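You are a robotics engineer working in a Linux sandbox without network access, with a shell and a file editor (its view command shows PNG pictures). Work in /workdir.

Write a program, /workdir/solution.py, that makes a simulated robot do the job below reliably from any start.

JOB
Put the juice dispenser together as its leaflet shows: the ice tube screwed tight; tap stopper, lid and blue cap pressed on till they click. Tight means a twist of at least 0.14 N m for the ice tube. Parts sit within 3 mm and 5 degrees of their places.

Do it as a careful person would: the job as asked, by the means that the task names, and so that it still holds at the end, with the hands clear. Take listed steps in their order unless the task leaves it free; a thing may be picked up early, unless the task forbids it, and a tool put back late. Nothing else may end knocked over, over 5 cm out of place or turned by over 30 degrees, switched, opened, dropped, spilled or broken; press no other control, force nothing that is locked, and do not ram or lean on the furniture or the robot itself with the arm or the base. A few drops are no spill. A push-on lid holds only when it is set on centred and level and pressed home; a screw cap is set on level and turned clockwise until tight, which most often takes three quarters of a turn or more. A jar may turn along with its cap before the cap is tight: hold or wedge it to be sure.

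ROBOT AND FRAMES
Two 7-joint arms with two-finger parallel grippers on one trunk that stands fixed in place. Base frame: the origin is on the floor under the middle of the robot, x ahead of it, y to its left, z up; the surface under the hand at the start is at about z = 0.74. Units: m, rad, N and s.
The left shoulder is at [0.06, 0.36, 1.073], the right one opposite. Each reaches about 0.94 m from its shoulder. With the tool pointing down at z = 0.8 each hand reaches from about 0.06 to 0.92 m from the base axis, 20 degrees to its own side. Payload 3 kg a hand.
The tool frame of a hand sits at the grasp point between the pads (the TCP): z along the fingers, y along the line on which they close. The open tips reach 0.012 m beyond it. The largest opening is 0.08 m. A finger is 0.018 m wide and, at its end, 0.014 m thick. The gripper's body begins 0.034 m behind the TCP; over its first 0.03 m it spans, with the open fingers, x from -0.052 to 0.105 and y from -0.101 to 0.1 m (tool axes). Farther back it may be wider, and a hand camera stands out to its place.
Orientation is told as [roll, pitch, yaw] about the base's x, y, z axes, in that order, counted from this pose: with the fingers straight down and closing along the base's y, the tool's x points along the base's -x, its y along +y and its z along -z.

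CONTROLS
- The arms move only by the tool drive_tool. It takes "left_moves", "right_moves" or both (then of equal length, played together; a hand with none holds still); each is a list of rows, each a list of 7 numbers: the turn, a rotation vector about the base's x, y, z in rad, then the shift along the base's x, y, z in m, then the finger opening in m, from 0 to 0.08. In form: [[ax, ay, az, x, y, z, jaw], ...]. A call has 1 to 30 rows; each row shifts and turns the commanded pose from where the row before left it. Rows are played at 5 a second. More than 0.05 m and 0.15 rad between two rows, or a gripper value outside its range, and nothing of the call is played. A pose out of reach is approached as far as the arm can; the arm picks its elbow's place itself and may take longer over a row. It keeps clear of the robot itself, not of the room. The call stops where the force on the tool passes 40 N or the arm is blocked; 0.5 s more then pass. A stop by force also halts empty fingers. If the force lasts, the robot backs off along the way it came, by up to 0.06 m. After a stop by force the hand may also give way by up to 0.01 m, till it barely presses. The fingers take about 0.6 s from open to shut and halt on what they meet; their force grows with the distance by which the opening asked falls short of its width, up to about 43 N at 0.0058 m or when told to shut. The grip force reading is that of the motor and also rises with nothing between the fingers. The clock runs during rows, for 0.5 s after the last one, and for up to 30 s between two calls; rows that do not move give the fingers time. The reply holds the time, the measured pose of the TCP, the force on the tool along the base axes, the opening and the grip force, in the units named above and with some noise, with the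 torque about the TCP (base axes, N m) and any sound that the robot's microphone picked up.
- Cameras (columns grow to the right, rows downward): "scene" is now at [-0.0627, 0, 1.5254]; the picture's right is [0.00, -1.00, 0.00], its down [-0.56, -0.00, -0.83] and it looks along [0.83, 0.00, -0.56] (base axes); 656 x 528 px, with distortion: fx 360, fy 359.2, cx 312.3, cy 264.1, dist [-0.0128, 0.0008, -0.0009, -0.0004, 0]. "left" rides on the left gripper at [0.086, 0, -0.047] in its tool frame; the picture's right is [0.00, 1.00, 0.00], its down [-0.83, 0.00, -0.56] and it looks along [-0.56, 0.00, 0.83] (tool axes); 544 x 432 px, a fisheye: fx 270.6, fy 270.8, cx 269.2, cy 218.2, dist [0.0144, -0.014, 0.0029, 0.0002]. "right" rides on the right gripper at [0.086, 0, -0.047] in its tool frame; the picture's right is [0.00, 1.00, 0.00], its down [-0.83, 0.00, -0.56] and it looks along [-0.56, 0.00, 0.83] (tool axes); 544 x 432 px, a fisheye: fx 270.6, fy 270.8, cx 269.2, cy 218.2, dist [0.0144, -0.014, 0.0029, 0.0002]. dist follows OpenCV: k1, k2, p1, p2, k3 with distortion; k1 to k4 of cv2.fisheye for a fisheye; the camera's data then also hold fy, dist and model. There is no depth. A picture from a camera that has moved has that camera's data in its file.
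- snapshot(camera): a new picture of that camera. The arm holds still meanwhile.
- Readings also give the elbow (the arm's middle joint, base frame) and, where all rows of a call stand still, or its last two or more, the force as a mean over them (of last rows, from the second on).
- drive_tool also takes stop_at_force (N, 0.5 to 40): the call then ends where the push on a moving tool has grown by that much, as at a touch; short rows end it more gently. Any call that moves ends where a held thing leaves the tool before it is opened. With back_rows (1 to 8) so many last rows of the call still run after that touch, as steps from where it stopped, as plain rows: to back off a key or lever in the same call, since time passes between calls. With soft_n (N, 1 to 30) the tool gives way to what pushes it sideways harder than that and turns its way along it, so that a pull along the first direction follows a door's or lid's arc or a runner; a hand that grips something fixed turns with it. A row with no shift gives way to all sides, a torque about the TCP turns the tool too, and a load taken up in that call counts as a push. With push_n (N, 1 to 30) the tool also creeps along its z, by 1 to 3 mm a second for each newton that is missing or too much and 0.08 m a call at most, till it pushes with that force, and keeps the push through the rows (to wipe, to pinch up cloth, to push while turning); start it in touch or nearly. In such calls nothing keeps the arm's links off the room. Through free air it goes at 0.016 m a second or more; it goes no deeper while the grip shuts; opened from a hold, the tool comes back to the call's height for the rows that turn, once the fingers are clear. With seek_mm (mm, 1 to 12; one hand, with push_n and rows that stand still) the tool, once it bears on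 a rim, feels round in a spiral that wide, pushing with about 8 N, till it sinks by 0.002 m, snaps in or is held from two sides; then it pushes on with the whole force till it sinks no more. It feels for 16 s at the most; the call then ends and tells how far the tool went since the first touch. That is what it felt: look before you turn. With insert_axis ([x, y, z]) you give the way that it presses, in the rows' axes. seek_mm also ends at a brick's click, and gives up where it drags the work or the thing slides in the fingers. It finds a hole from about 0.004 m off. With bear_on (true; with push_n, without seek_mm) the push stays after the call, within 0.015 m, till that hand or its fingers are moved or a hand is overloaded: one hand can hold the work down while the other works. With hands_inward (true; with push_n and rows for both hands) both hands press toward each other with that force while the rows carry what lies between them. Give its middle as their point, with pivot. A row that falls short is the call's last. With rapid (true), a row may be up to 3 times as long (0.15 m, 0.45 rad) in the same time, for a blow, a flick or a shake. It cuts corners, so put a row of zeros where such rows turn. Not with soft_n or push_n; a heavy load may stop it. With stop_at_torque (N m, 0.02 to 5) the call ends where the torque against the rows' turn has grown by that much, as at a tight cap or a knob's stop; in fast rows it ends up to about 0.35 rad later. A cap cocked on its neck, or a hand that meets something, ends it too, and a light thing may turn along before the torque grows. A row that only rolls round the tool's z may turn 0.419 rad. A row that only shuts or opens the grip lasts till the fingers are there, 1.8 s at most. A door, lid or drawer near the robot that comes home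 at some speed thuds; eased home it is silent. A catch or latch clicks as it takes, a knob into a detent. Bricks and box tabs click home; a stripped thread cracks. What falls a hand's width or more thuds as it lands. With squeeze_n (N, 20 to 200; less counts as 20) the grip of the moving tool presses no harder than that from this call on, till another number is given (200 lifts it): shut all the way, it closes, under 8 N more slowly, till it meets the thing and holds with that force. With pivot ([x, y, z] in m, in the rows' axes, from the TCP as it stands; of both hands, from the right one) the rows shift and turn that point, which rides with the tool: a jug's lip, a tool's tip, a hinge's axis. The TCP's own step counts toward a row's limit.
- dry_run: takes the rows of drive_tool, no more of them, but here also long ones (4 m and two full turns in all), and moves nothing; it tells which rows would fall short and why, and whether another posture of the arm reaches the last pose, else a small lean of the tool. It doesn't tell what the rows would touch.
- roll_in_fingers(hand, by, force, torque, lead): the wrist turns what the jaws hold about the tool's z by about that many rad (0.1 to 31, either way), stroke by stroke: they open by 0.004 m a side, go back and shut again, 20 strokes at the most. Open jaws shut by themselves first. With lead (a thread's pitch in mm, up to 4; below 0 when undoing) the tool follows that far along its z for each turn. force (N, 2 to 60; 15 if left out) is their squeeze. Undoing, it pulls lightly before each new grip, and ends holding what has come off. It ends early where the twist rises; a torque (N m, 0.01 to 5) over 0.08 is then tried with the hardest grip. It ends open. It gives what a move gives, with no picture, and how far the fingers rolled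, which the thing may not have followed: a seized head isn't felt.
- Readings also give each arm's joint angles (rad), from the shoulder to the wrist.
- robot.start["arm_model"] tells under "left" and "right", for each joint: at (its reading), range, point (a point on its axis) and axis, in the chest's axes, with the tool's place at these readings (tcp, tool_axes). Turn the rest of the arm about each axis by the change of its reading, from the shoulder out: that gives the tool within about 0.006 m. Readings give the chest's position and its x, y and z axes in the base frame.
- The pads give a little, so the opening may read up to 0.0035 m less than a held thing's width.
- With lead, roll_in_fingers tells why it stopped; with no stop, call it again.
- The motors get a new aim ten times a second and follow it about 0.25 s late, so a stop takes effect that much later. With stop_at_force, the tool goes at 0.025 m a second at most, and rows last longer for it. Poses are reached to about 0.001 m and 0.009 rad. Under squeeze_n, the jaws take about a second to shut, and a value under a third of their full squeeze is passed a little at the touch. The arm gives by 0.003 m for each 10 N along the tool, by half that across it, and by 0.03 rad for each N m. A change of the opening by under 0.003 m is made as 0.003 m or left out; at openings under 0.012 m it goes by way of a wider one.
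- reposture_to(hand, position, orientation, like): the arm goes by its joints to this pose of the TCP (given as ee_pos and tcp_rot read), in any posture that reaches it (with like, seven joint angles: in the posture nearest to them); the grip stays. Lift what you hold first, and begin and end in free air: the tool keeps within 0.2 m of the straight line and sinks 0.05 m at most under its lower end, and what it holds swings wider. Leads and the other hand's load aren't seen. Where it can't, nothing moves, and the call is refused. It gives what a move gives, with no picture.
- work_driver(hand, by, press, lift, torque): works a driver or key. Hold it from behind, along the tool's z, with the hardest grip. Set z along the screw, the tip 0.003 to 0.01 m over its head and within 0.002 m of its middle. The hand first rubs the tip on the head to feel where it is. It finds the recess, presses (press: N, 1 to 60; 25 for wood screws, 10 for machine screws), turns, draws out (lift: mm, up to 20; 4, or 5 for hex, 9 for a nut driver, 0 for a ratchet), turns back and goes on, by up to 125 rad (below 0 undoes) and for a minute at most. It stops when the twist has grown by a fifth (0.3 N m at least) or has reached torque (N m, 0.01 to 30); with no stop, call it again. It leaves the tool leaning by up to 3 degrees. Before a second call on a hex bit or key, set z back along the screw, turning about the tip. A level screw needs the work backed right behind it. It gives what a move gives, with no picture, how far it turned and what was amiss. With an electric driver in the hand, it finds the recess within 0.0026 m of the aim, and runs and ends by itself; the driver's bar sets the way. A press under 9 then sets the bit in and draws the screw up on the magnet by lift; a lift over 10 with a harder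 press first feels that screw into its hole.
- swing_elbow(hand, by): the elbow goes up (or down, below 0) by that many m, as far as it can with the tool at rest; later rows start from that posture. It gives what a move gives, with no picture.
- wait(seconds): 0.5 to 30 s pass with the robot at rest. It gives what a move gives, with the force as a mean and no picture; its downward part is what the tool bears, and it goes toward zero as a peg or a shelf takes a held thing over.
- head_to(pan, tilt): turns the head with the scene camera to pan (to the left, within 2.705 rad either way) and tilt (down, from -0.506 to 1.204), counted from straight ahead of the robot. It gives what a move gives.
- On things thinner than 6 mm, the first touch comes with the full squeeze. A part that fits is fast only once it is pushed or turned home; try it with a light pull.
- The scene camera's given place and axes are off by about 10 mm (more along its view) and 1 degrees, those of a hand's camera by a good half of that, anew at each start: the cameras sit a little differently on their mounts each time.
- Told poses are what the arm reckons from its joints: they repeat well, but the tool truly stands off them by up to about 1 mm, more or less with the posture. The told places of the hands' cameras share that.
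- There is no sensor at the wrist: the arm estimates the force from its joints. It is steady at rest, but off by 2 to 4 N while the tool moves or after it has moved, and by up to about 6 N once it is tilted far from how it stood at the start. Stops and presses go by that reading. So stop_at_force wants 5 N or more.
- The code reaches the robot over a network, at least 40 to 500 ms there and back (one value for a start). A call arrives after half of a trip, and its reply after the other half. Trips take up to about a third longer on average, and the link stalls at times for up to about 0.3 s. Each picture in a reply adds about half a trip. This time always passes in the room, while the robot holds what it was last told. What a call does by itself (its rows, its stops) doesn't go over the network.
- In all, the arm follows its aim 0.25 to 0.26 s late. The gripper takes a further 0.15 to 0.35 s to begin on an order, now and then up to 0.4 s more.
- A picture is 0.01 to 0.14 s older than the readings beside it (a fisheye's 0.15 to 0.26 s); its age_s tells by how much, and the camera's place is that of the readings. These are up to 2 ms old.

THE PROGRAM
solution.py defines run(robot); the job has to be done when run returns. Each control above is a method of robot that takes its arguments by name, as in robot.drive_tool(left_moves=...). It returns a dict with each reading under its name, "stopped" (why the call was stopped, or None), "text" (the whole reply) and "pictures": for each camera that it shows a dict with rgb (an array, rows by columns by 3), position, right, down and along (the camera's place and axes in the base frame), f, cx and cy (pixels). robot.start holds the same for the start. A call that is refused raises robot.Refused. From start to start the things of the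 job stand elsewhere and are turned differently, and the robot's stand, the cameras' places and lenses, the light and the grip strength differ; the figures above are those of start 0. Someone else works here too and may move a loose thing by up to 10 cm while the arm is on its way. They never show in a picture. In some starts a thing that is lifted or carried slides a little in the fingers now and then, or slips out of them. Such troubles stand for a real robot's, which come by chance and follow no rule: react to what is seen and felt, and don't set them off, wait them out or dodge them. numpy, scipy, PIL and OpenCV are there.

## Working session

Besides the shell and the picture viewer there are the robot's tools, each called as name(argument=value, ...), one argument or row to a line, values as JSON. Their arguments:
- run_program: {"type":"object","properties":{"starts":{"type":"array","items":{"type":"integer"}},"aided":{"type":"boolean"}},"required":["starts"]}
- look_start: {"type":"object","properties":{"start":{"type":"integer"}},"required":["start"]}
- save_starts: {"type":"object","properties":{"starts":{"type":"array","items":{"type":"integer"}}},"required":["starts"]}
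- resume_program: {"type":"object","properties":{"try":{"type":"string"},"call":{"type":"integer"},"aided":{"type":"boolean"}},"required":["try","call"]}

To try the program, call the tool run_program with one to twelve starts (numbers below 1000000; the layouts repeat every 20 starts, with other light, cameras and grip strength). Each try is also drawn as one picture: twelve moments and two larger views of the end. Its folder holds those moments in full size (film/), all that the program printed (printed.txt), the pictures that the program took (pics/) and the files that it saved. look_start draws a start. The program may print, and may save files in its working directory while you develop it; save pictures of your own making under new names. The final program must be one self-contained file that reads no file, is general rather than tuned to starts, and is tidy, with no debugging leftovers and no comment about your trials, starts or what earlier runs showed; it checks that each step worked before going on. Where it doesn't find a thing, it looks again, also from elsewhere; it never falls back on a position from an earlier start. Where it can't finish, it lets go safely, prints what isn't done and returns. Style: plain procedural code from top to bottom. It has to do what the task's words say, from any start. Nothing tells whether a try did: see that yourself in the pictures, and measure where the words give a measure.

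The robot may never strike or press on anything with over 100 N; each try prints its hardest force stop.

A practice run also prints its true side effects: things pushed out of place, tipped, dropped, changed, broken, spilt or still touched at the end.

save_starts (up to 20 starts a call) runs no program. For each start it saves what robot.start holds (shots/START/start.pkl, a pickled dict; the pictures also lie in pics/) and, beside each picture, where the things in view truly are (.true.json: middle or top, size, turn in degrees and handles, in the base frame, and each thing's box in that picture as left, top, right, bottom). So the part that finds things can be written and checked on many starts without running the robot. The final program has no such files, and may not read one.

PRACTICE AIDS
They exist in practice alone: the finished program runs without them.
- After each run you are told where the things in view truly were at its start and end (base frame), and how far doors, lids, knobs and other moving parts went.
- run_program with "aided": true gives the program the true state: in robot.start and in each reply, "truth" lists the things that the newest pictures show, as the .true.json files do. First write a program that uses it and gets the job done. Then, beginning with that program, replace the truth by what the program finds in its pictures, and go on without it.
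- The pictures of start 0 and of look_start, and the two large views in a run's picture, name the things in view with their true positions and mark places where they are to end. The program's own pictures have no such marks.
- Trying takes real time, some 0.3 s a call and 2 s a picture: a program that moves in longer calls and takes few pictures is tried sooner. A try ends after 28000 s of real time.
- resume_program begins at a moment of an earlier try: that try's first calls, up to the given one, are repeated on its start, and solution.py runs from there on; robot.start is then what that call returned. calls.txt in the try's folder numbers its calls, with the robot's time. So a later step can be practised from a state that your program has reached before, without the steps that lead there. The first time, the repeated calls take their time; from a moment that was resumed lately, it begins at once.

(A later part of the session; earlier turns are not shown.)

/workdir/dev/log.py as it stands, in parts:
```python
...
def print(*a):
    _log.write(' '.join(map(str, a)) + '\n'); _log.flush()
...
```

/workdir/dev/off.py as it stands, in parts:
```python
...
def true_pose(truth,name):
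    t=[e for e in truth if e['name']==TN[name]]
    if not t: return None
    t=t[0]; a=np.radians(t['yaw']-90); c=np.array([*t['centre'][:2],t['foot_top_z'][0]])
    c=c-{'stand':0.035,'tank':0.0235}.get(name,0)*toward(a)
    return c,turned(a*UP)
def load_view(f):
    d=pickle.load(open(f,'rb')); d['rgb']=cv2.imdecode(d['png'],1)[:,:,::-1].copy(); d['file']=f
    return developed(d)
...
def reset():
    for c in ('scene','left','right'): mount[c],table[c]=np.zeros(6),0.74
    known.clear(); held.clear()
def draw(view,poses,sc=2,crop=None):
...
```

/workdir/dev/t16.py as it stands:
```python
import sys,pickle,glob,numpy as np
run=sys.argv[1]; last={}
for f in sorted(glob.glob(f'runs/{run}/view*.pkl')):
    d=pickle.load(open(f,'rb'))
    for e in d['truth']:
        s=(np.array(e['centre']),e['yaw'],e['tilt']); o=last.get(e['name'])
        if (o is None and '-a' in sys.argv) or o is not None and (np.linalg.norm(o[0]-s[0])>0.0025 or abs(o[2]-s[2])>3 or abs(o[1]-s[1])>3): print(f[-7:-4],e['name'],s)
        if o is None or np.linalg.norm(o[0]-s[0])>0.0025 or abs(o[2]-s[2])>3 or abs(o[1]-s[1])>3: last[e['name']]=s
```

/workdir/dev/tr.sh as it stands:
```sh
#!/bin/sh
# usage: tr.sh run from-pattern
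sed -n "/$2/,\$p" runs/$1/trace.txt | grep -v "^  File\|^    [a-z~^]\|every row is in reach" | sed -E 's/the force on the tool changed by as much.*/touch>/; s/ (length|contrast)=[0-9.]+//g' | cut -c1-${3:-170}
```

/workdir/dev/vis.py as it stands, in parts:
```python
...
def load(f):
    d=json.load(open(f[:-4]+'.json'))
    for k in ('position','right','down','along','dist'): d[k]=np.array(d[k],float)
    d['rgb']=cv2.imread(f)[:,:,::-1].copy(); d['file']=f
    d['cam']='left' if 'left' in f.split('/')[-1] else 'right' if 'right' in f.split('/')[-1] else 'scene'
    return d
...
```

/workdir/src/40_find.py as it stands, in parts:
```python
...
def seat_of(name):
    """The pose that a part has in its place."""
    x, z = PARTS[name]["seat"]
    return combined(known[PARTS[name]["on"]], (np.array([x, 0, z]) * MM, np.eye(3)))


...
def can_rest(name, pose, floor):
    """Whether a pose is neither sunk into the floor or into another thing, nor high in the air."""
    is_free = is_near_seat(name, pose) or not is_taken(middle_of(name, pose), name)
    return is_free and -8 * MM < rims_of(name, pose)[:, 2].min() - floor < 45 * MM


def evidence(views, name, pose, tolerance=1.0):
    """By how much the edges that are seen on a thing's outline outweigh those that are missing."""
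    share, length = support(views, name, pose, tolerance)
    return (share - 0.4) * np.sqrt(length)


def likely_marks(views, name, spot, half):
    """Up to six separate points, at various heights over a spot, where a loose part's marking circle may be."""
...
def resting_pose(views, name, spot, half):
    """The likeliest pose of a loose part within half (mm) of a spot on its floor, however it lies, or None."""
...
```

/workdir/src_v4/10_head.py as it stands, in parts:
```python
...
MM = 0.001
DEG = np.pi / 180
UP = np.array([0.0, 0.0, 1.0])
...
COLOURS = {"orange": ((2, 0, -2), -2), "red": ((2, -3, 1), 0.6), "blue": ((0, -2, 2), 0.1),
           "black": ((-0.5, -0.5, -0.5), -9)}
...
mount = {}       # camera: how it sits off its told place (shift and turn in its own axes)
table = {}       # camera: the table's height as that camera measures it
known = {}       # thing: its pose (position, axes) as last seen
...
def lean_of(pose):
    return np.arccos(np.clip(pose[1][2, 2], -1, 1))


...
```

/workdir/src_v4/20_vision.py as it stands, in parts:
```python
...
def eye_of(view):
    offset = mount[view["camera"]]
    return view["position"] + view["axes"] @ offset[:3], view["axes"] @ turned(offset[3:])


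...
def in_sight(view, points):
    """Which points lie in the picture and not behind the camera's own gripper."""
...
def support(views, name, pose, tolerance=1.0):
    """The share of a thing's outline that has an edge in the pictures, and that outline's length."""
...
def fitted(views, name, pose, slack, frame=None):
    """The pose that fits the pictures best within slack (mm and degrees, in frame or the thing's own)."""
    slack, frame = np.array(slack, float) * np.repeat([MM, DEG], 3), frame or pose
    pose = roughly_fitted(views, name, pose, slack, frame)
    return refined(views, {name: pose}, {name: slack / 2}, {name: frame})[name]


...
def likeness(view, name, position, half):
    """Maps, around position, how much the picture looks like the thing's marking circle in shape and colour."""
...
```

```bash
cd /workdir && sh dev/tr.sh 035_start261 "= cup" 170 | grep -v "is_there\|^\[view" | head -40; echo; sh dev/tr.sh 035_start262 "= cup" 170 | grep -v "is_there\|^\[view" | head -44; python3 dev/t16.py 035_start265 | grep stand
```

```text
  ===== cup 
  PLAN {'cup': 'off', 'grid': 'off', 'stop': 'tank', 'done': 1}
    <call 52 drive_tool t=95.9: stopped in row 4 (left hand): touch>
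  found stand ERR(-0.3 -0.5 0.4) yaw -0.1 score=1.26 share=0.85
  grasp  how=(-45.1 33.0 9.0) room=6.30 reach=-345.78
    <call 66 drive_tool t=119.8: stopped in row 7 (right hand): touch>
Trouble: the hand touched something on its way to the cup
  resting cup ERR(13.6 218.9 4.6) share=0.69 lean=0.00
  grasp  how=(50.2 33.0 9.0) room=5.80 reach=-319.74
  grasp  how=(50.3 33.0 9.0) room=6.11 reach=-328.67
  shut  opening=0.00
Trouble: the fingers did not close on the cup
  resting cup ERR(0.6 0.6 1.4) share=0.79 lean=0.00
  grasp  how=(-38.4 33.0 9.0) room=7.16 reach=-379.59
  shut  opening=56.80
  LAB bias (7.6 -0.9 0.0)
  grip cup ERR(-0.7 -0.1 1.5) tilt 1.4/0 share=0.83 shift=(1.0 -0.4 -0.3) turn=(0.2 1.4 0.1)
  grip cup ERR(-0.7 0.4 1.6) tilt 0.1/1 share=0.80 shift=(0.2 0.3 -0.2) turn=(0.1 -0.0 0.2)
    <call 130 drive_tool t=295.1: stopped in row 3 (right hand): touch>
  lowered  touched=True proud=(7.8 -0.7 7.4) heard=[]
  seat  off=(6.5 0.6 1.7) turn=(0.8 -1.8 0.0)
Trouble: the cup is not seen in its place
  resting cup ERR(0.0 0.5 1.2) tilt 12.1/10 share=0.87 lean=12.09
  grasp  how=(55.4 33.0 12.0) room=8.25 reach=-331.08
  shut  opening=57.10
  grip cup ERR(10.8 3.3 16.1) tilt 4.9/70 share=0.33 shift=(-13.1 -0.7 -12.1) turn=(1.8 -4.4 -0.2)
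    <call 170 drive_tool t=403.6: stopped in row 1 (right hand): the force on the tool passed its limit at 59 N (the readings are from after the stop); the commanded pose
Trouble: the right hand was stopped: stopped in row 1 (right hand): the force on the tool passed its limit at 59 N (the readings are from after the stop); the commanded p
  grip cup ERR(15.2 6.1 -0.0) tilt 1.0/68 share=0.20 shift=(0.5 1.2 0.7) turn=(-0.0 -0.9 -0.1)
    <call 182 drive_tool t=424.0: stopped in row 1 (right hand): the force on the tool passed its limit at 48 N (the readings are from after the stop); the commanded pose
Trouble: the right hand was stopped: stopped in row 1 (right hand): the force on the tool passed its limit at 48 N (the readings are from after the stop); the commanded p
  grip cup ERR(14.6 -9.3 -1.1) tilt 0.6/70 share=0.22 shift=(0.2 -1.1 0.2) turn=(-0.1 0.3 -0.3)
    <call 194 drive_tool t=442.8: stopped in row 6 (right hand): touch>
  set down cup ERR(14.8 -8.8 -31.7) tilt 0.2/70 proud=(-0.1 -0.1 17.8)
  grasp  how=(-15.1 33.0 9.0) room=6.30 reach=-398.38
  found cup ERR(1.4 -0.1 -5.5) tilt 0.0/13 score=0.69 share=0.46
Trouble: the cup is not where it was
  resting cup ERR(-0.4 0.2 1.8) tilt 13.9/13 share=0.78 lean=13.94
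  grasp  how=(-67.5 33.0 9.0) room=9.07 reach=-282.37
  shut  opening=57.10

  ===== cup 
  PLAN {'cup': 'off', 'grid': 'off', 'stop': 'tank', 'done': 1}
  grasp  how=(-62.1 33.0 9.0) room=7.97 reach=-356.36
  shut  opening=57.30
  LAB bias (7.6 2.6 0.0)
  grip cup ERR(0.8 0.1 1.9) tilt 0.4/0 share=0.86 shift=(-0.7 -0.3 -0.1) turn=(-0.3 0.0 -0.0)
  grip cup ERR(0.8 0.1 2.3) tilt 0.4/0 share=0.85 shift=(0.5 0.1 -0.2) turn=(-0.3 0.2 0.1)
    <call 59 drive_tool t=104.1: stopped in row 3 (right hand): touch>
  lowered  touched=True proud=(7.4 2.5 7.1) heard=[]
  seat  off=(-2.1 -1.5 -3.0) turn=(1.0 -1.6 0.0)
Trouble: the cup is not seen in its place
  resting cup ERR(0.3 -0.7 0.9) tilt 10.6/10 share=0.83 lean=10.60
  grasp  how=(65.1 33.0 12.0) room=4.76 reach=-397.65
  shut  opening=57.30
  grip cup ERR(1.3 -0.1 -5.1) tilt 10.7/71 share=0.29 shift=(5.5 -0.6 -1.3) turn=(0.6 -10.5 -0.4)
    <call 99 drive_tool t=201.8: stopped in row 2 (right hand): touch>
Trouble: the right hand was stopped: stopped in row 2 (right hand): touch>
Trouble: it found no way there; nothing moved
  grip cup ERR(0.5 -1.0 -8.4) tilt 0.6/103 share=0.20 shift=(-0.1 -0.2 -0.1) turn=(0.0 -0.5 0.2)
  grip cup ERR(0.6 -0.7 -9.5) tilt 0.6/106 share=0.30 shift=(-0.4 -0.3 0.4) turn=(0.1 0.2 0.0)
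  found stand ERR(98.3 -19.3 -3.4) yaw 32.0 tilt 0.0/2 score=0.41 share=0.49
  found stand ERR(-26.8 -51.4 2.3) yaw 58.0 score=0.65 share=0.35
  found stand ERR(0.2 0.1 0.5) yaw -0.3 score=0.57 share=0.69
Trouble: the stand has moved
  grip cup ERR(-0.7 0.5 -8.5) tilt 1.2/105 share=0.22 shift=(0.0 0.5 -1.0) turn=(-0.2 1.4 0.2)
    <call 137 drive_tool t=273.3: stopped in row 9 (right hand): touch>
  set down cup ERR(-0.1 0.8 -47.9) tilt 0.3/105 proud=(0.1 0.2 11.2)
  dry  text=right hand would fall short: row 4, 5, 6, 7, 8, 9, 10, 11 (row 4: joint 5, 6 at its end (1 is at the shoulder); short by 0.002 m and 0.297 rad; another postur
  dry  text=right hand would fall short: row 4, 5, 6, 9, 10, 11 (row 4: joint 5, 6 at its end (1 is at the shoulder); short by 0.001 m and 0.122 rad; another posture of t
  grasp  how=(-42.1 33.0 9.0) room=7.97 reach=-390.72
  found cup ERR(0.5 -0.6 0.6) score=0.73 share=0.81
  grasp  how=(-47.8 33.0 12.0) room=4.97 reach=-357.81
  shut  opening=57.00
  grip cup ERR(0.1 0.5 1.5) tilt 0.5/0 share=0.87 shift=(-0.3 -0.7 -0.4) turn=(0.0 0.2 0.1)
  grip cup ERR(0.4 0.6 2.1) tilt 0.4/0 share=0.82 shift=(0.5 -0.1 -0.1) turn=(0.3 0.3 0.3)
    <call 165 drive_tool t=322.0: stopped in row 7 (right hand): touch>
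  lowered  touched=True proud=(-0.1 -0.3 1.3) heard=[]
  seat  off=(-0.6 -0.6 1.3) turn=(0.2 0.5 -0.0)
  ===== grid 
  grasp  how=(154.2 33.0 3.5) room=13.64 reach=-362.89
  shut  opening=56.60
  LAB bias (-4.7 6.0 0.0)
  grip grid ERR(-0.6 -0.6 1.3) tilt 1.0/0 share=0.66 shift=(-0.8 -0.0 0.0) turn=(-0.0 -0.9 -0.2)
  grip grid ERR(-0.3 -0.7 0.1) tilt 0.4/1 share=0.68 shift=(0.2 0.1 -0.2) turn=(0.2 -0.2 0.3)
012 dispenser stand (array([0.35 , 0.288, 0.808]), 135.0, 0)
014 dispenser stand (array([0.366, 0.257, 0.808]), -79.0, 0)
```

```bash
cd /workdir && for n in cup grid tank stopper tube lid cap; do echo -n "$n: "; cat runs/03[0-4]_*/trace.txt runs/02[5-9]_*/trace.txt 2>/dev/null | grep "grip $n " | sed -E 's/.*share=([0-9.]+).*/\1/' | sort -n | awk '{a[NR]=$1} END {printf "n=%d low:", NR; for(i=1;i<=12;i++) printf " %s", a[i]; print " median", a[int(NR/2)]}'; done; cat dev/t16.py; ls runs | tail -70 | tr '\n' ' '
```

```text
cup: n=76 low: 0.64 0.76 0.79 0.80 0.81 0.81 0.82 0.82 0.82 0.82 0.83 0.83 median 0.87
grid: n=80 low: 0.39 0.43 0.45 0.60 0.64 0.65 0.67 0.68 0.69 0.69 0.70 0.71 median 0.77
tank: n=59 low: 0.60 0.62 0.70 0.70 0.70 0.70 0.71 0.71 0.71 0.72 0.72 0.72 median 0.75
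stopper: n=63 low: 0.00 0.27 0.33 0.42 0.45 0.51 0.52 0.54 0.57 0.61 0.61 0.61 median 0.71
tube: n=49 low: 0.61 0.62 0.66 0.68 0.68 0.69 0.69 0.69 0.69 0.70 0.70 0.70 median 0.73
lid: n=50 low: 0.65 0.71 0.72 0.72 0.74 0.76 0.76 0.76 0.77 0.77 0.77 0.77 median 0.83
cap: n=50 low: 0.64 0.64 0.67 0.68 0.69 0.70 0.70 0.71 0.73 0.73 0.74 0.74 median 0.79
import sys,pickle,glob,numpy as np
run=sys.argv[1]; last={}
for f in sorted(glob.glob(f'runs/{run}/view*.pkl')):
    d=pickle.load(open(f,'rb'))
    for e in d['truth']:
        s=(np.array(e['centre']),e['yaw'],e['tilt']); o=last.get(e['name'])
        if (o is None and '-a' in sys.argv) or o is not None and (np.linalg.norm(o[0]-s[0])>0.0025 or abs(o[2]-s[2])>3 or abs(o[1]-s[1])>3): print(f[-7:-4],e['name'],s)
        if o is None or np.linalg.norm(o[0]-s[0])>0.0025 or abs(o[2]-s[2])>3 or abs(o[1]-s[1])>3: last[e['name']]=s
021_start10 021_start2 021_start4 021_start5 021_start6 021_start7 021_start9 022_start11 022_start2 022_start5 022_start7 023_start11 023_start12 023_start13 023_start14 023_start15 023_start16 023_start17 023_start18 023_start19 023_start2 023_start21 023_start3 024_start0 025_start16 025_start3 026_start16 026_start4 027_start24 027_start36 028_start24 028_start36 029_start24 029_start36 030_start36 031_start204 031_start208 031_start215 031_start216 032_start220 032_start221 032_start222 032_start223 032_start224 032_start225 032_start226 032_start227 032_start228 032_start229 032_start230 032_start231 033_start232 033_start233 033_start234 033_start235 033_start236 033_start237 033_start238 033_start239 033_start240 034_start241 034_start243 034_start248 034_start256 035_start260 035_start261 035_start262 035_start263 035_start264 035_start265 
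```

```bash
cd /workdir && cat dev/t13.py dev/t19.py; sh dev/tr.sh 035_start261 "= cup" 170 | head -40
```

```text
import sys; sys.path.insert(0,'dev')
from off import *
run=sys.argv[1]; ims=[]
for i in sys.argv[2:]:
    v=load_view('runs/%s/view%03d.pkl'%(run,int(i)))
    for e in v['truth']:
        if e['name'] in ('tap stopper','drip grid','ice tube cap'): print(i,e['name'],np.round(e['centre'],3),e['tilt'])
    im=v['rgb'][::-1,::-1,::-1].copy(); cv2.putText(im,i,(5,20),0,0.7,(0,255,255),2); ims.append(im)
rows=[np.hstack(ims[k:k+3]+[ims[0]*0]*(3-len(ims[k:k+3]))) for k in range(0,len(ims),3)]
cv2.imwrite('dev/a.png',np.vstack(rows))
import sys; sys.path.insert(0,'dev')
from off import *
import off
from multiprocessing import Pool
def one(case):
    run,i,name=case.split(':'); i=int(i)
    vs=[load_view(f'runs/{run}/view{k:03d}.pkl') for k in (i,i+1)]
    reset(); mount.update(vs[0]['mount']); table.update(vs[0]['table']); known.update(vs[0]['known']); known.pop(name,None)
    e=[e for v in vs for e in v['truth'] if e['name']==TN[name]]
    if not e: return f'{run} {i} unseen'
    e=e[0]; c=np.array(e['centre']); close=np.linalg.norm(eye_of(vs[0])[0]-c)<0.2
    floor=table[vs[0]['camera']]
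    if c[2]>0.87: floor=seat_of(name)[0][2]+(PARTS[name]['lead_in']-42)*MM
    spot=np.array([c[0]+0.003,c[1]+0.002,floor]); half=20 if close else 80 if floor>0.8 else 220
    if '-v' in sys.argv:
        print('marks',[((p-c)/MM).round() for p in likely_marks(vs,name,spot,half)])
    t=time.time(); pose=resting_pose(vs,name,spot,half); t=time.time()-t
    s=f"{run} {i} {name} d={np.linalg.norm(eye_of(vs[0])[0]-c):.2f} tilt {e['tilt']} "
    if pose is None: return s+'NONE'
    err=(middle_of(name,pose)+(pose[1][:,0]*0.0235 if name=='tank' else 0)-c)/MM; bad=np.linalg.norm(err)>3.5 or abs(lean_of(pose)/DEG-e['tilt'])>8
    cv2.imwrite('dev/b.png',np.hstack([draw(v,{name:pose},1) for v in vs]))
    return s+'-> %.0f err %s share %.2f %.0fs %s'%(lean_of(pose)/DEG,err.round(1),support(vs,name,pose)[0],t,'BAD'*int(bad))
if __name__=='__main__':
    cases=[a for a in sys.argv[1:] if a!='-v']
    if '-v' in sys.argv:
        off.trace=lambda tag,n,p,**k: print("     ",tag,p[0]*1000,round(lean_of(p)/DEG),{a:round(float(b),2) for a,b in k.items()})
        for c in cases: print(one(c))
    else:
        cv2.setNumThreads(1)
        for s in Pool(2).map(one,cases,1): print(s)
  ===== cup 
  PLAN {'cup': 'off', 'grid': 'off', 'stop': 'tank', 'done': 1}
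[view 11 left t=80 call 46]
  is_there stand ERR(-0.6 -0.9 0.7) yaw 0.2 share=0.84
    <call 52 drive_tool t=95.9: stopped in row 4 (left hand): touch>
[view 12 left t=106 call 58]
  is_there stand ERR(4.8 2.3 -0.4) yaw -2.0 share=0.49
  found stand ERR(-0.3 -0.5 0.4) yaw -0.1 score=1.26 share=0.85
  is_there stand ERR(-0.3 -0.5 0.4) yaw -0.1 share=0.85
  grasp  how=(-45.1 33.0 9.0) room=6.30 reach=-345.78
[view 13 right t=116 call 64]
  is_there cup ERR(-0.0 0.1 0.6) share=0.83
    <call 66 drive_tool t=119.8: stopped in row 7 (right hand): touch>
Trouble: the hand touched something on its way to the cup
[view 14 right t=130 call 74]
[view 15 right t=134 call 77]
  is_there cup ERR(10.5 213.4 14.5) tilt 50.1/0 share=0.61
[view 16 right t=163 call 80]
[view 17 right t=168 call 83]
  is_there cup ERR(13.6 218.9 4.6) share=0.69
  resting cup ERR(13.6 218.9 4.6) share=0.69 lean=0.00
  grasp  how=(50.2 33.0 9.0) room=5.80 reach=-319.74
[view 18 right t=191 call 87]
  is_there cup ERR(6.9 212.2 6.5) share=0.68
  grasp  how=(50.3 33.0 9.0) room=6.11 reach=-328.67
[view 19 right t=193 call 91]
  is_there cup ERR(5.4 210.9 6.9) share=0.69
  shut  opening=0.00
Trouble: the fingers did not close on the cup
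[view 20 right t=213 call 103]
[view 21 right t=217 call 106]
  is_there cup ERR(0.9 0.4 -1.0) share=0.68
[view 22 right t=243 call 109]
[view 23 right t=248 call 112]
  is_there cup ERR(0.6 0.6 1.4) share=0.79
  resting cup ERR(0.6 0.6 1.4) share=0.79 lean=0.00
  grasp  how=(-38.4 33.0 9.0) room=7.16 reach=-379.59
[view 24 right t=277 call 116]
  is_there cup ERR(0.0 0.3 0.7) share=0.80
  shut  opening=56.80
```

```bash
cd /workdir && python3 dev/t13.py 035_start261 14 15 16 17 18 19; python3 dev/t16.py 035_start261 | grep -v bottle | head; cat dev/off.py
```

```text
14 drip grid [ 0.41 -0.21  0.77] 0
14 tap stopper [ 0.48 -0.18  0.76] 0
14 ice tube cap [ 0.53 -0.26  0.75] 0
15 drip grid [ 0.41 -0.21  0.77] 0
15 tap stopper [ 0.48 -0.18  0.76] 0
15 ice tube cap [ 0.53 -0.26  0.75] 0
16 drip grid [ 0.41 -0.21  0.77] 0
16 tap stopper [ 0.48 -0.18  0.76] 0
16 ice tube cap [ 0.53 -0.26  0.75] 0
17 drip grid [ 0.41 -0.21  0.77] 0
17 tap stopper [ 0.48 -0.18  0.76] 0
17 ice tube cap [ 0.53 -0.26  0.75] 0
18 drip grid [ 0.41 -0.21  0.77] 0
18 tap stopper [ 0.48 -0.18  0.76] 0
18 ice tube cap [ 0.53 -0.26  0.75] 0
19 drip grid [ 0.41 -0.21  0.77] 0
19 tap stopper [ 0.48 -0.18  0.76] 0
19 ice tube cap [ 0.53 -0.26  0.75] 0
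012 dispenser stand (array([0.477, 0.097, 0.808]), -67.0, 0)
014 drip cup (array([ 0.404, -0.149,  0.754]), -89.0, 0)
025 drip cup (array([0.376, 0.05 , 0.825]), -28.0, 0)
026 drip cup (array([0.428, 0.072, 0.777]), -28.0, 1)
027 drip cup (array([0.428, 0.072, 0.767]), -28.0, 10)
033 drip cup (array([0.363, 0.05 , 0.828]), -66.0, 70)
034 drip cup (array([0.355, 0.049, 0.826]), -74.0, 68)
035 drip cup (array([ 0.391, -0.11 ,  0.804]), -123.0, 70)
036 drip cup (array([ 0.373, -0.095,  0.76 ]), -131.0, 13)
042 drip cup (array([0.37 , 0.054, 0.825]), -42.0, 2)
import sys, glob, pickle, time, json
import numpy as np, cv2
sys.path.insert(0,'dev')
src=''.join(open(f).read() for f in sorted(glob.glob('src/*.py')))
def trace(*a,**k): pass
exec(compile(src,'src','exec'))
np.set_printoptions(precision=2,suppress=True,linewidth=170)
TN={'stand':'dispenser stand','cup':'drip cup','grid':'drip grid','tank':'dispenser tank','stopper':'tap stopper','tube':'ice tube','lid':'dispenser lid','cap':'ice tube cap','parts tray':'dispenser parts tray','tank tray':'dispenser tank tray'}
def true_pose(truth,name):
    t=[e for e in truth if e['name']==TN[name]]
    if not t: return None
    t=t[0]; a=np.radians(t['yaw']-90); c=np.array([*t['centre'][:2],t['foot_top_z'][0]])
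    c=c-{'stand':0.035,'tank':0.0235}.get(name,0)*toward(a)
    return c,turned(a*UP)
def load_view(f):
    d=pickle.load(open(f,'rb')); d['rgb']=cv2.imdecode(d['png'],1)[:,:,::-1].copy(); d['file']=f
    return developed(d)
def load_run(d): return [load_view(f) for f in sorted(glob.glob(d+'/**/view*.pkl',recursive=True))]
def reset():
    for c in ('scene','left','right'): mount[c],table[c]=np.zeros(6),0.74
    known.clear(); held.clear()
def draw(view,poses,sc=2,crop=None):
    im=cv2.resize(view['rgb'][:,:,::-1],None,fx=sc,fy=sc,interpolation=cv2.INTER_CUBIC); allu=[]
    for n,p in poses.items():
        e=edges_near(view,n,p,3)
        if not e: continue
        hit=(e[3]*np.exp(-0.5*e[4]**2)).max(1)
        u=(pixels(view,e[0])+0.5)*sc-0.5; allu.append(u)
        for q,h in zip(u,hit): cv2.circle(im,(int(round(q[0]*4)),int(round(q[1]*4))),4,(0,255,0) if h>0.45 else (255,0,255),-1,cv2.LINE_AA,2)
    if crop and allu:
        u=np.vstack(allu); lo=np.maximum(u.min(0)-crop,0).astype(int); hi=(u.max(0)+crop).astype(int); im=im[lo[1]:hi[1],lo[0]:hi[0]]
    return im[::-1,::-1].copy() if view['camera']!='scene' else im
from vis import tile
def newheld(h): return {k:(dict(name=g[0],pose=g[1]) if isinstance(g,tuple) else g) for k,g in h.items()}
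```

View /workdir/dev/a.png

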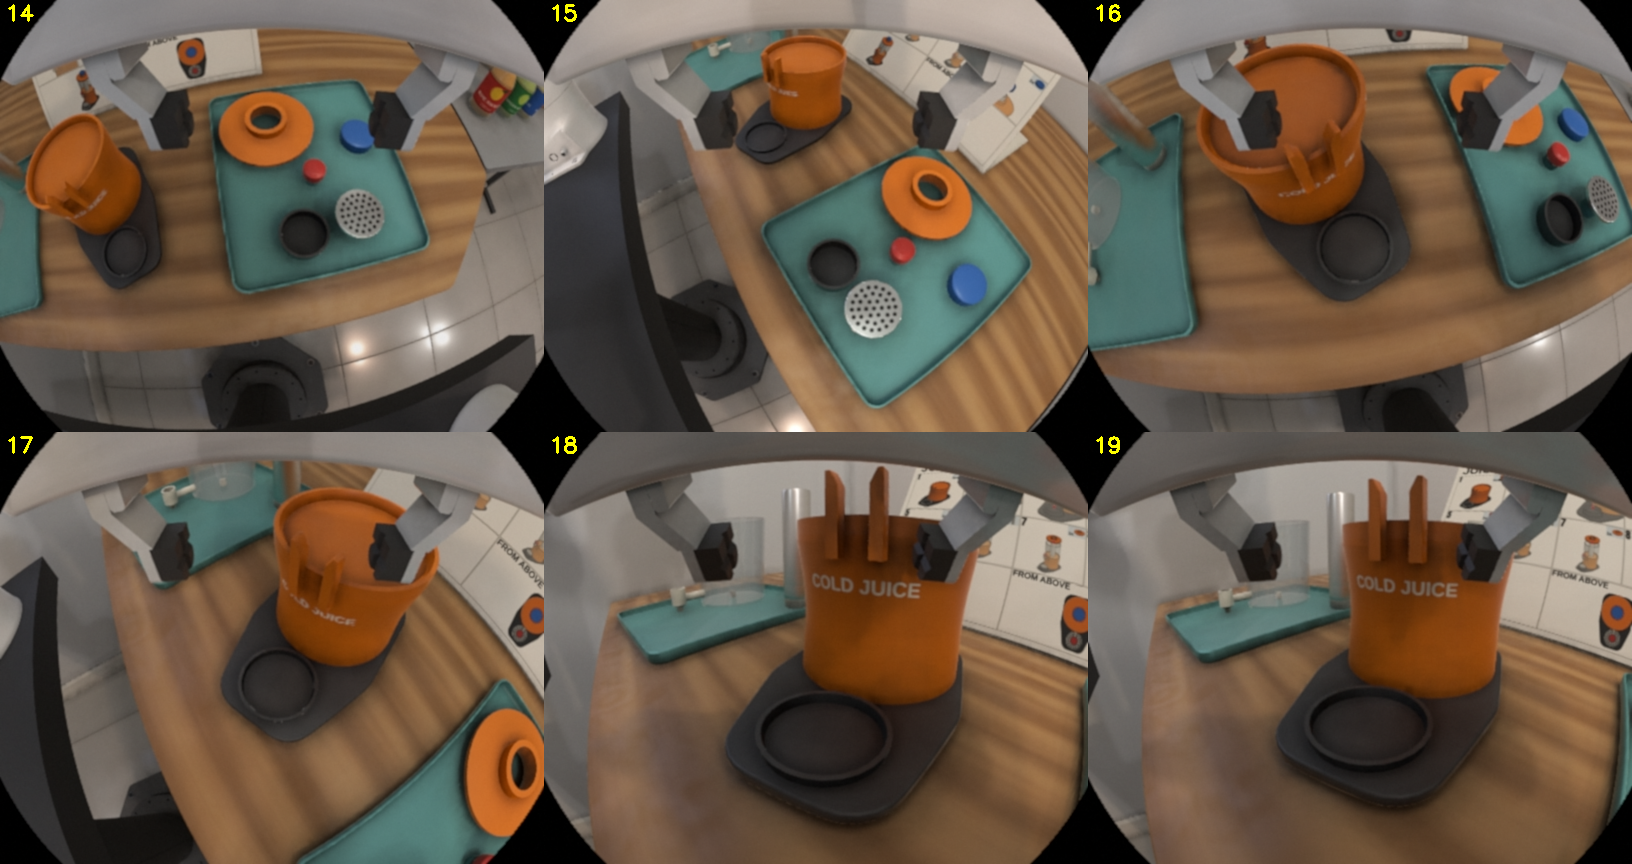

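```bash
cd /workdir && cat > dev/t20.py <<'EOF'
import sys; sys.path.insert(0,'dev')
from off import *
import off
run,i,name=sys.argv[1].split(':'); i=int(i)
vs=[load_view(f'runs/{run}/view{k:03d}.pkl') for k in (i,i+1)]
reset(); mount.update(vs[0]['mount']); table.update(vs[0]['table']); known.update(vs[0]['known']); known.pop(name,None)
tp=true_pose(vs[0]['truth'],name); print('true',tp[0]*1000, support(vs,name,tp), evidence(vs,name,tp))
f=fitted(vs,name,tp,(7,7,8,0,0,0)); print('fit',f[0]*1000, support(vs,name,f), evidence(vs,name,f), can_rest(name,f,table['right']))
spot=np.array([*np.array(eval(sys.argv[2]))*MM,table['right']])
print('marks',[(p/MM).round() for p in likely_marks(vs,name,spot,int(sys.argv[3]))])
p=resting_pose(vs,name,spot,int(sys.argv[3])); print(p[0]*1000,lean_of(p)/DEG,support(vs,name,p),evidence(vs,name,p))
cv2.imwrite('dev/b.png',np.hstack([draw(v,{name:q},3,40) [:300,:300] for v in vs for q in (f,)]))
EOF
python3 dev/t20.py 035_start261:14:cup 406,-119 220; python3 dev/t20.py 035_start261:20:cup 416,70 220
```

```text
true [ 404. -149.  744.] (np.float64(0.569395884539675), np.float64(730.8496334624341)) 4.579487434562503
fit [ 406.59 -147.4   733.6 ] (np.float64(0.55874134826779), np.float64(706.335653159174)) 4.21886500268646 True
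marks [array([ 407., -147.,  750.]), array([ 404., -146.,  762.]), array([ 408., -212.,  788.]), array([ 402., -146.,  774.]), array([ 547., -136.,  788.]), array([414.,  55., 774.])]
[418.59  71.64 762.64] 51.7049521641 (np.float64(0.6122878115156664), np.float64(603.7632825890341)) 5.216250135537346
true [ 404. -149.  744.] (np.float64(0.6355769262798427), np.float64(602.9226846891064)) 5.784469867984716
fit [ 405.07 -148.96  742.18] (np.float64(0.6793016087004994), np.float64(610.5971060815307)) 6.90161625564636 True
marks [array([ 404., -143.,  750.]), array([ 400., -133.,  774.]), array([ 402., -135.,  762.]), array([ 398., -124.,  788.]), array([419.,  74., 750.]), array([415.,  70., 762.])]
[ 405.   -148.8   742.61] 0.0 (np.float64(0.6839166862500127), np.float64(610.6688785799296)) 7.01606835119198Traceback (most recent call last):
  File "/workdir/dev/t20.py", line 12, in <module>
    cv2.imwrite('dev/b.png',np.hstack([draw(v,{name:q},3,40) [:300,:300] for v in vs for q in (f,)]))
                            ~~~~~~~~~^^^^^^^^^^^^^^^^^^^^^^^^^^^^^^^^^^^^^^^^^^^^^^^^^^^^^^^^^^^^^^^
    return _nx.concatenate(arrs, 1, dtype=dtype, casting=casting)
           ~~~~~~~~~~~~~~~^^^^^^^^^^^^^^^^^^^^^^^^^^^^^^^^^^^^^^^
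ValueError: all the input array dimensions except for the concatenation axis must match exactly, but along dimension 0, the array at index 0 has size 230 and the array at index 1 has size 235
Traceback (most recent call last):
  File "/workdir/dev/t20.py", line 12, in <module>
    cv2.imwrite('dev/b.png',np.hstack([draw(v,{name:q},3,40) [:300,:300] for v in vs for q in (f,)]))
                            ~~~~~~~~~^^^^^^^^^^^^^^^^^^^^^^^^^^^^^^^^^^^^^^^^^^^^^^^^^^^^^^^^^^^^^^^
ValueError: all the input array dimensions except for the concatenation axis must match exactly, but along dimension 0, the array at index 0 has size 214 and the array at index 1 has size 198
```

```bash
cd /workdir && cat > dev/t21.py <<'EOF'
import sys; sys.path.insert(0,'dev')
from off import *
import off
COLOURS['black']=((-0.5,-0.5,-0.5),-99)
res={}
for run in sorted(glob.glob('runs/03[2-5]_*')):
    for f in sorted(glob.glob(run+'/view*.pkl')):
        d=pickle.load(open(f,'rb'))
        if d['camera']!='right' or 'stand' not in d['known'] or not d['mount']['right'].any(): continue
        names={e['name']:e for e in d['truth']}
        g=names.get('drip grid'); c=names.get('drip cup'); s=names.get('dispenser stand')
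        v=None
        def con(p):
            global v
            if v is None: v=load_view(f)
            if not in_sight(v,p+np.array([[0,0,.02],[.03,0,.02],[-.03,0,.02],[0,.03,.02],[0,-.03,.02]])).all(): return None
            if np.linalg.norm(eye_of(v)[0]-p)>0.36: return None
            return round(float(likeness(v,'cup',p,1)[1].max()),2), round(float(support([v],'cup',fitted([v],'cup',(p,np.eye(3)),(3,3,1,0,0,0)))[0]),2)
        reset(); mount.update(d['mount']); table.update(d['table']); known.update(d['known']); known.pop('cup',None)
        if d['held'] or not c or c['tilt']>2: continue
        if g and np.linalg.norm(np.array(g['centre'])-c['centre'])<0.02: continue
        cp=true_pose(d['truth'],'cup')[0]; seat=seat_of('cup')[0]
        at=np.linalg.norm(cp-seat)<0.006
        r=con(cp)
        if r: res.setdefault('seat' if at else 'tray',[]).append(r)
        if not at and s and np.linalg.norm(true_pose(d['truth'],'stand')[0]-known['stand'][0])<0.004:
            r=con(seat-0.002*UP)
            if r: res.setdefault('empty',[]).append(r)
for k,r in res.items():
    r=np.array(r); print(k,len(r),'contrast',np.percentile(r[:,0],[0,5,25,50,75,95,100]),'share',np.percentile(r[:,1],[0,5,25,50,75,95,100]))
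EOF
time python3 dev/t21.py
```

```text
tray 74 contrast [0.52 0.94 1.   1.   1.   1.   1.  ] share [0.5  0.59 0.78 0.85 0.88 0.91 0.93]
seat 95 contrast [-0.01  0.01  0.17  0.55  0.94  1.    1.  ] share [0.7  0.72 0.81 0.86 0.89 0.91 0.92]
empty 50 contrast [-0.97 -0.92 -0.78 -0.52 -0.02  0.43  0.6 ] share [0.3  0.37 0.52 0.58 0.64 0.73 0.77]
real	0m16.912s
user	0m32.077s
sys	0m0.970s
```

```bash
cd /workdir && cat >> dev/t21.py <<'EOF'
for k,r in res.items():
    r=np.array(r)
    for w in (0.15,0.25): print(k,w,np.percentile(r[:,1]+w*r[:,0],[0,2,5,25,50,75,95,98,100]))
EOF
python3 dev/t21.py | tail -6; grep -n "is_there" src/*.py
```

```text
tray 0.15 [0.64 0.7  0.72 0.93 1.   1.03 1.06 1.07 1.08]
tray 0.25 [0.73 0.8  0.81 1.03 1.1  1.13 1.16 1.17 1.18]
seat 0.15 [0.76 0.85 0.86 0.9  0.92 0.95 1.01 1.02 1.05]
seat 0.25 [0.8  0.86 0.9  0.93 0.96 1.04 1.09 1.12 1.15]
empty 0.15 [0.35 0.36 0.39 0.45 0.51 0.57 0.7  0.73 0.74]
empty 0.25 [0.29 0.33 0.33 0.4  0.46 0.56 0.69 0.72 0.72]
src/40_find.py:14:def is_there(views, name, pose):
src/40_find.py:22:    trace("is_there", name, pose, share=share, length=length, contrast=contrast)
src/40_find.py:109:        if not is_there(views, name, known[name]):
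src/40_find.py:122:        if name not in known or not is_there(views, name, known[name]):
src/40_find.py:145:    if not is_there([view], name, pose):
src/40_find.py:149:        if not is_there([view], name, pose) or support([view], name, pose)[0] < 0.62:
src/40_find.py:226:        if can_rest(name, pose, spot[2]) and support(views, name, pose)[0] > 0.6 and is_there(views, name, pose):
src/40_find.py:242:        if is_there(views, name, pose) and support(views, name, pose)[0] > 0.6:
src/50_job.py:437:    if not is_there([view], name, pose) or np.linalg.norm(pose[0] - seat[0]) > 4 * MM:
```

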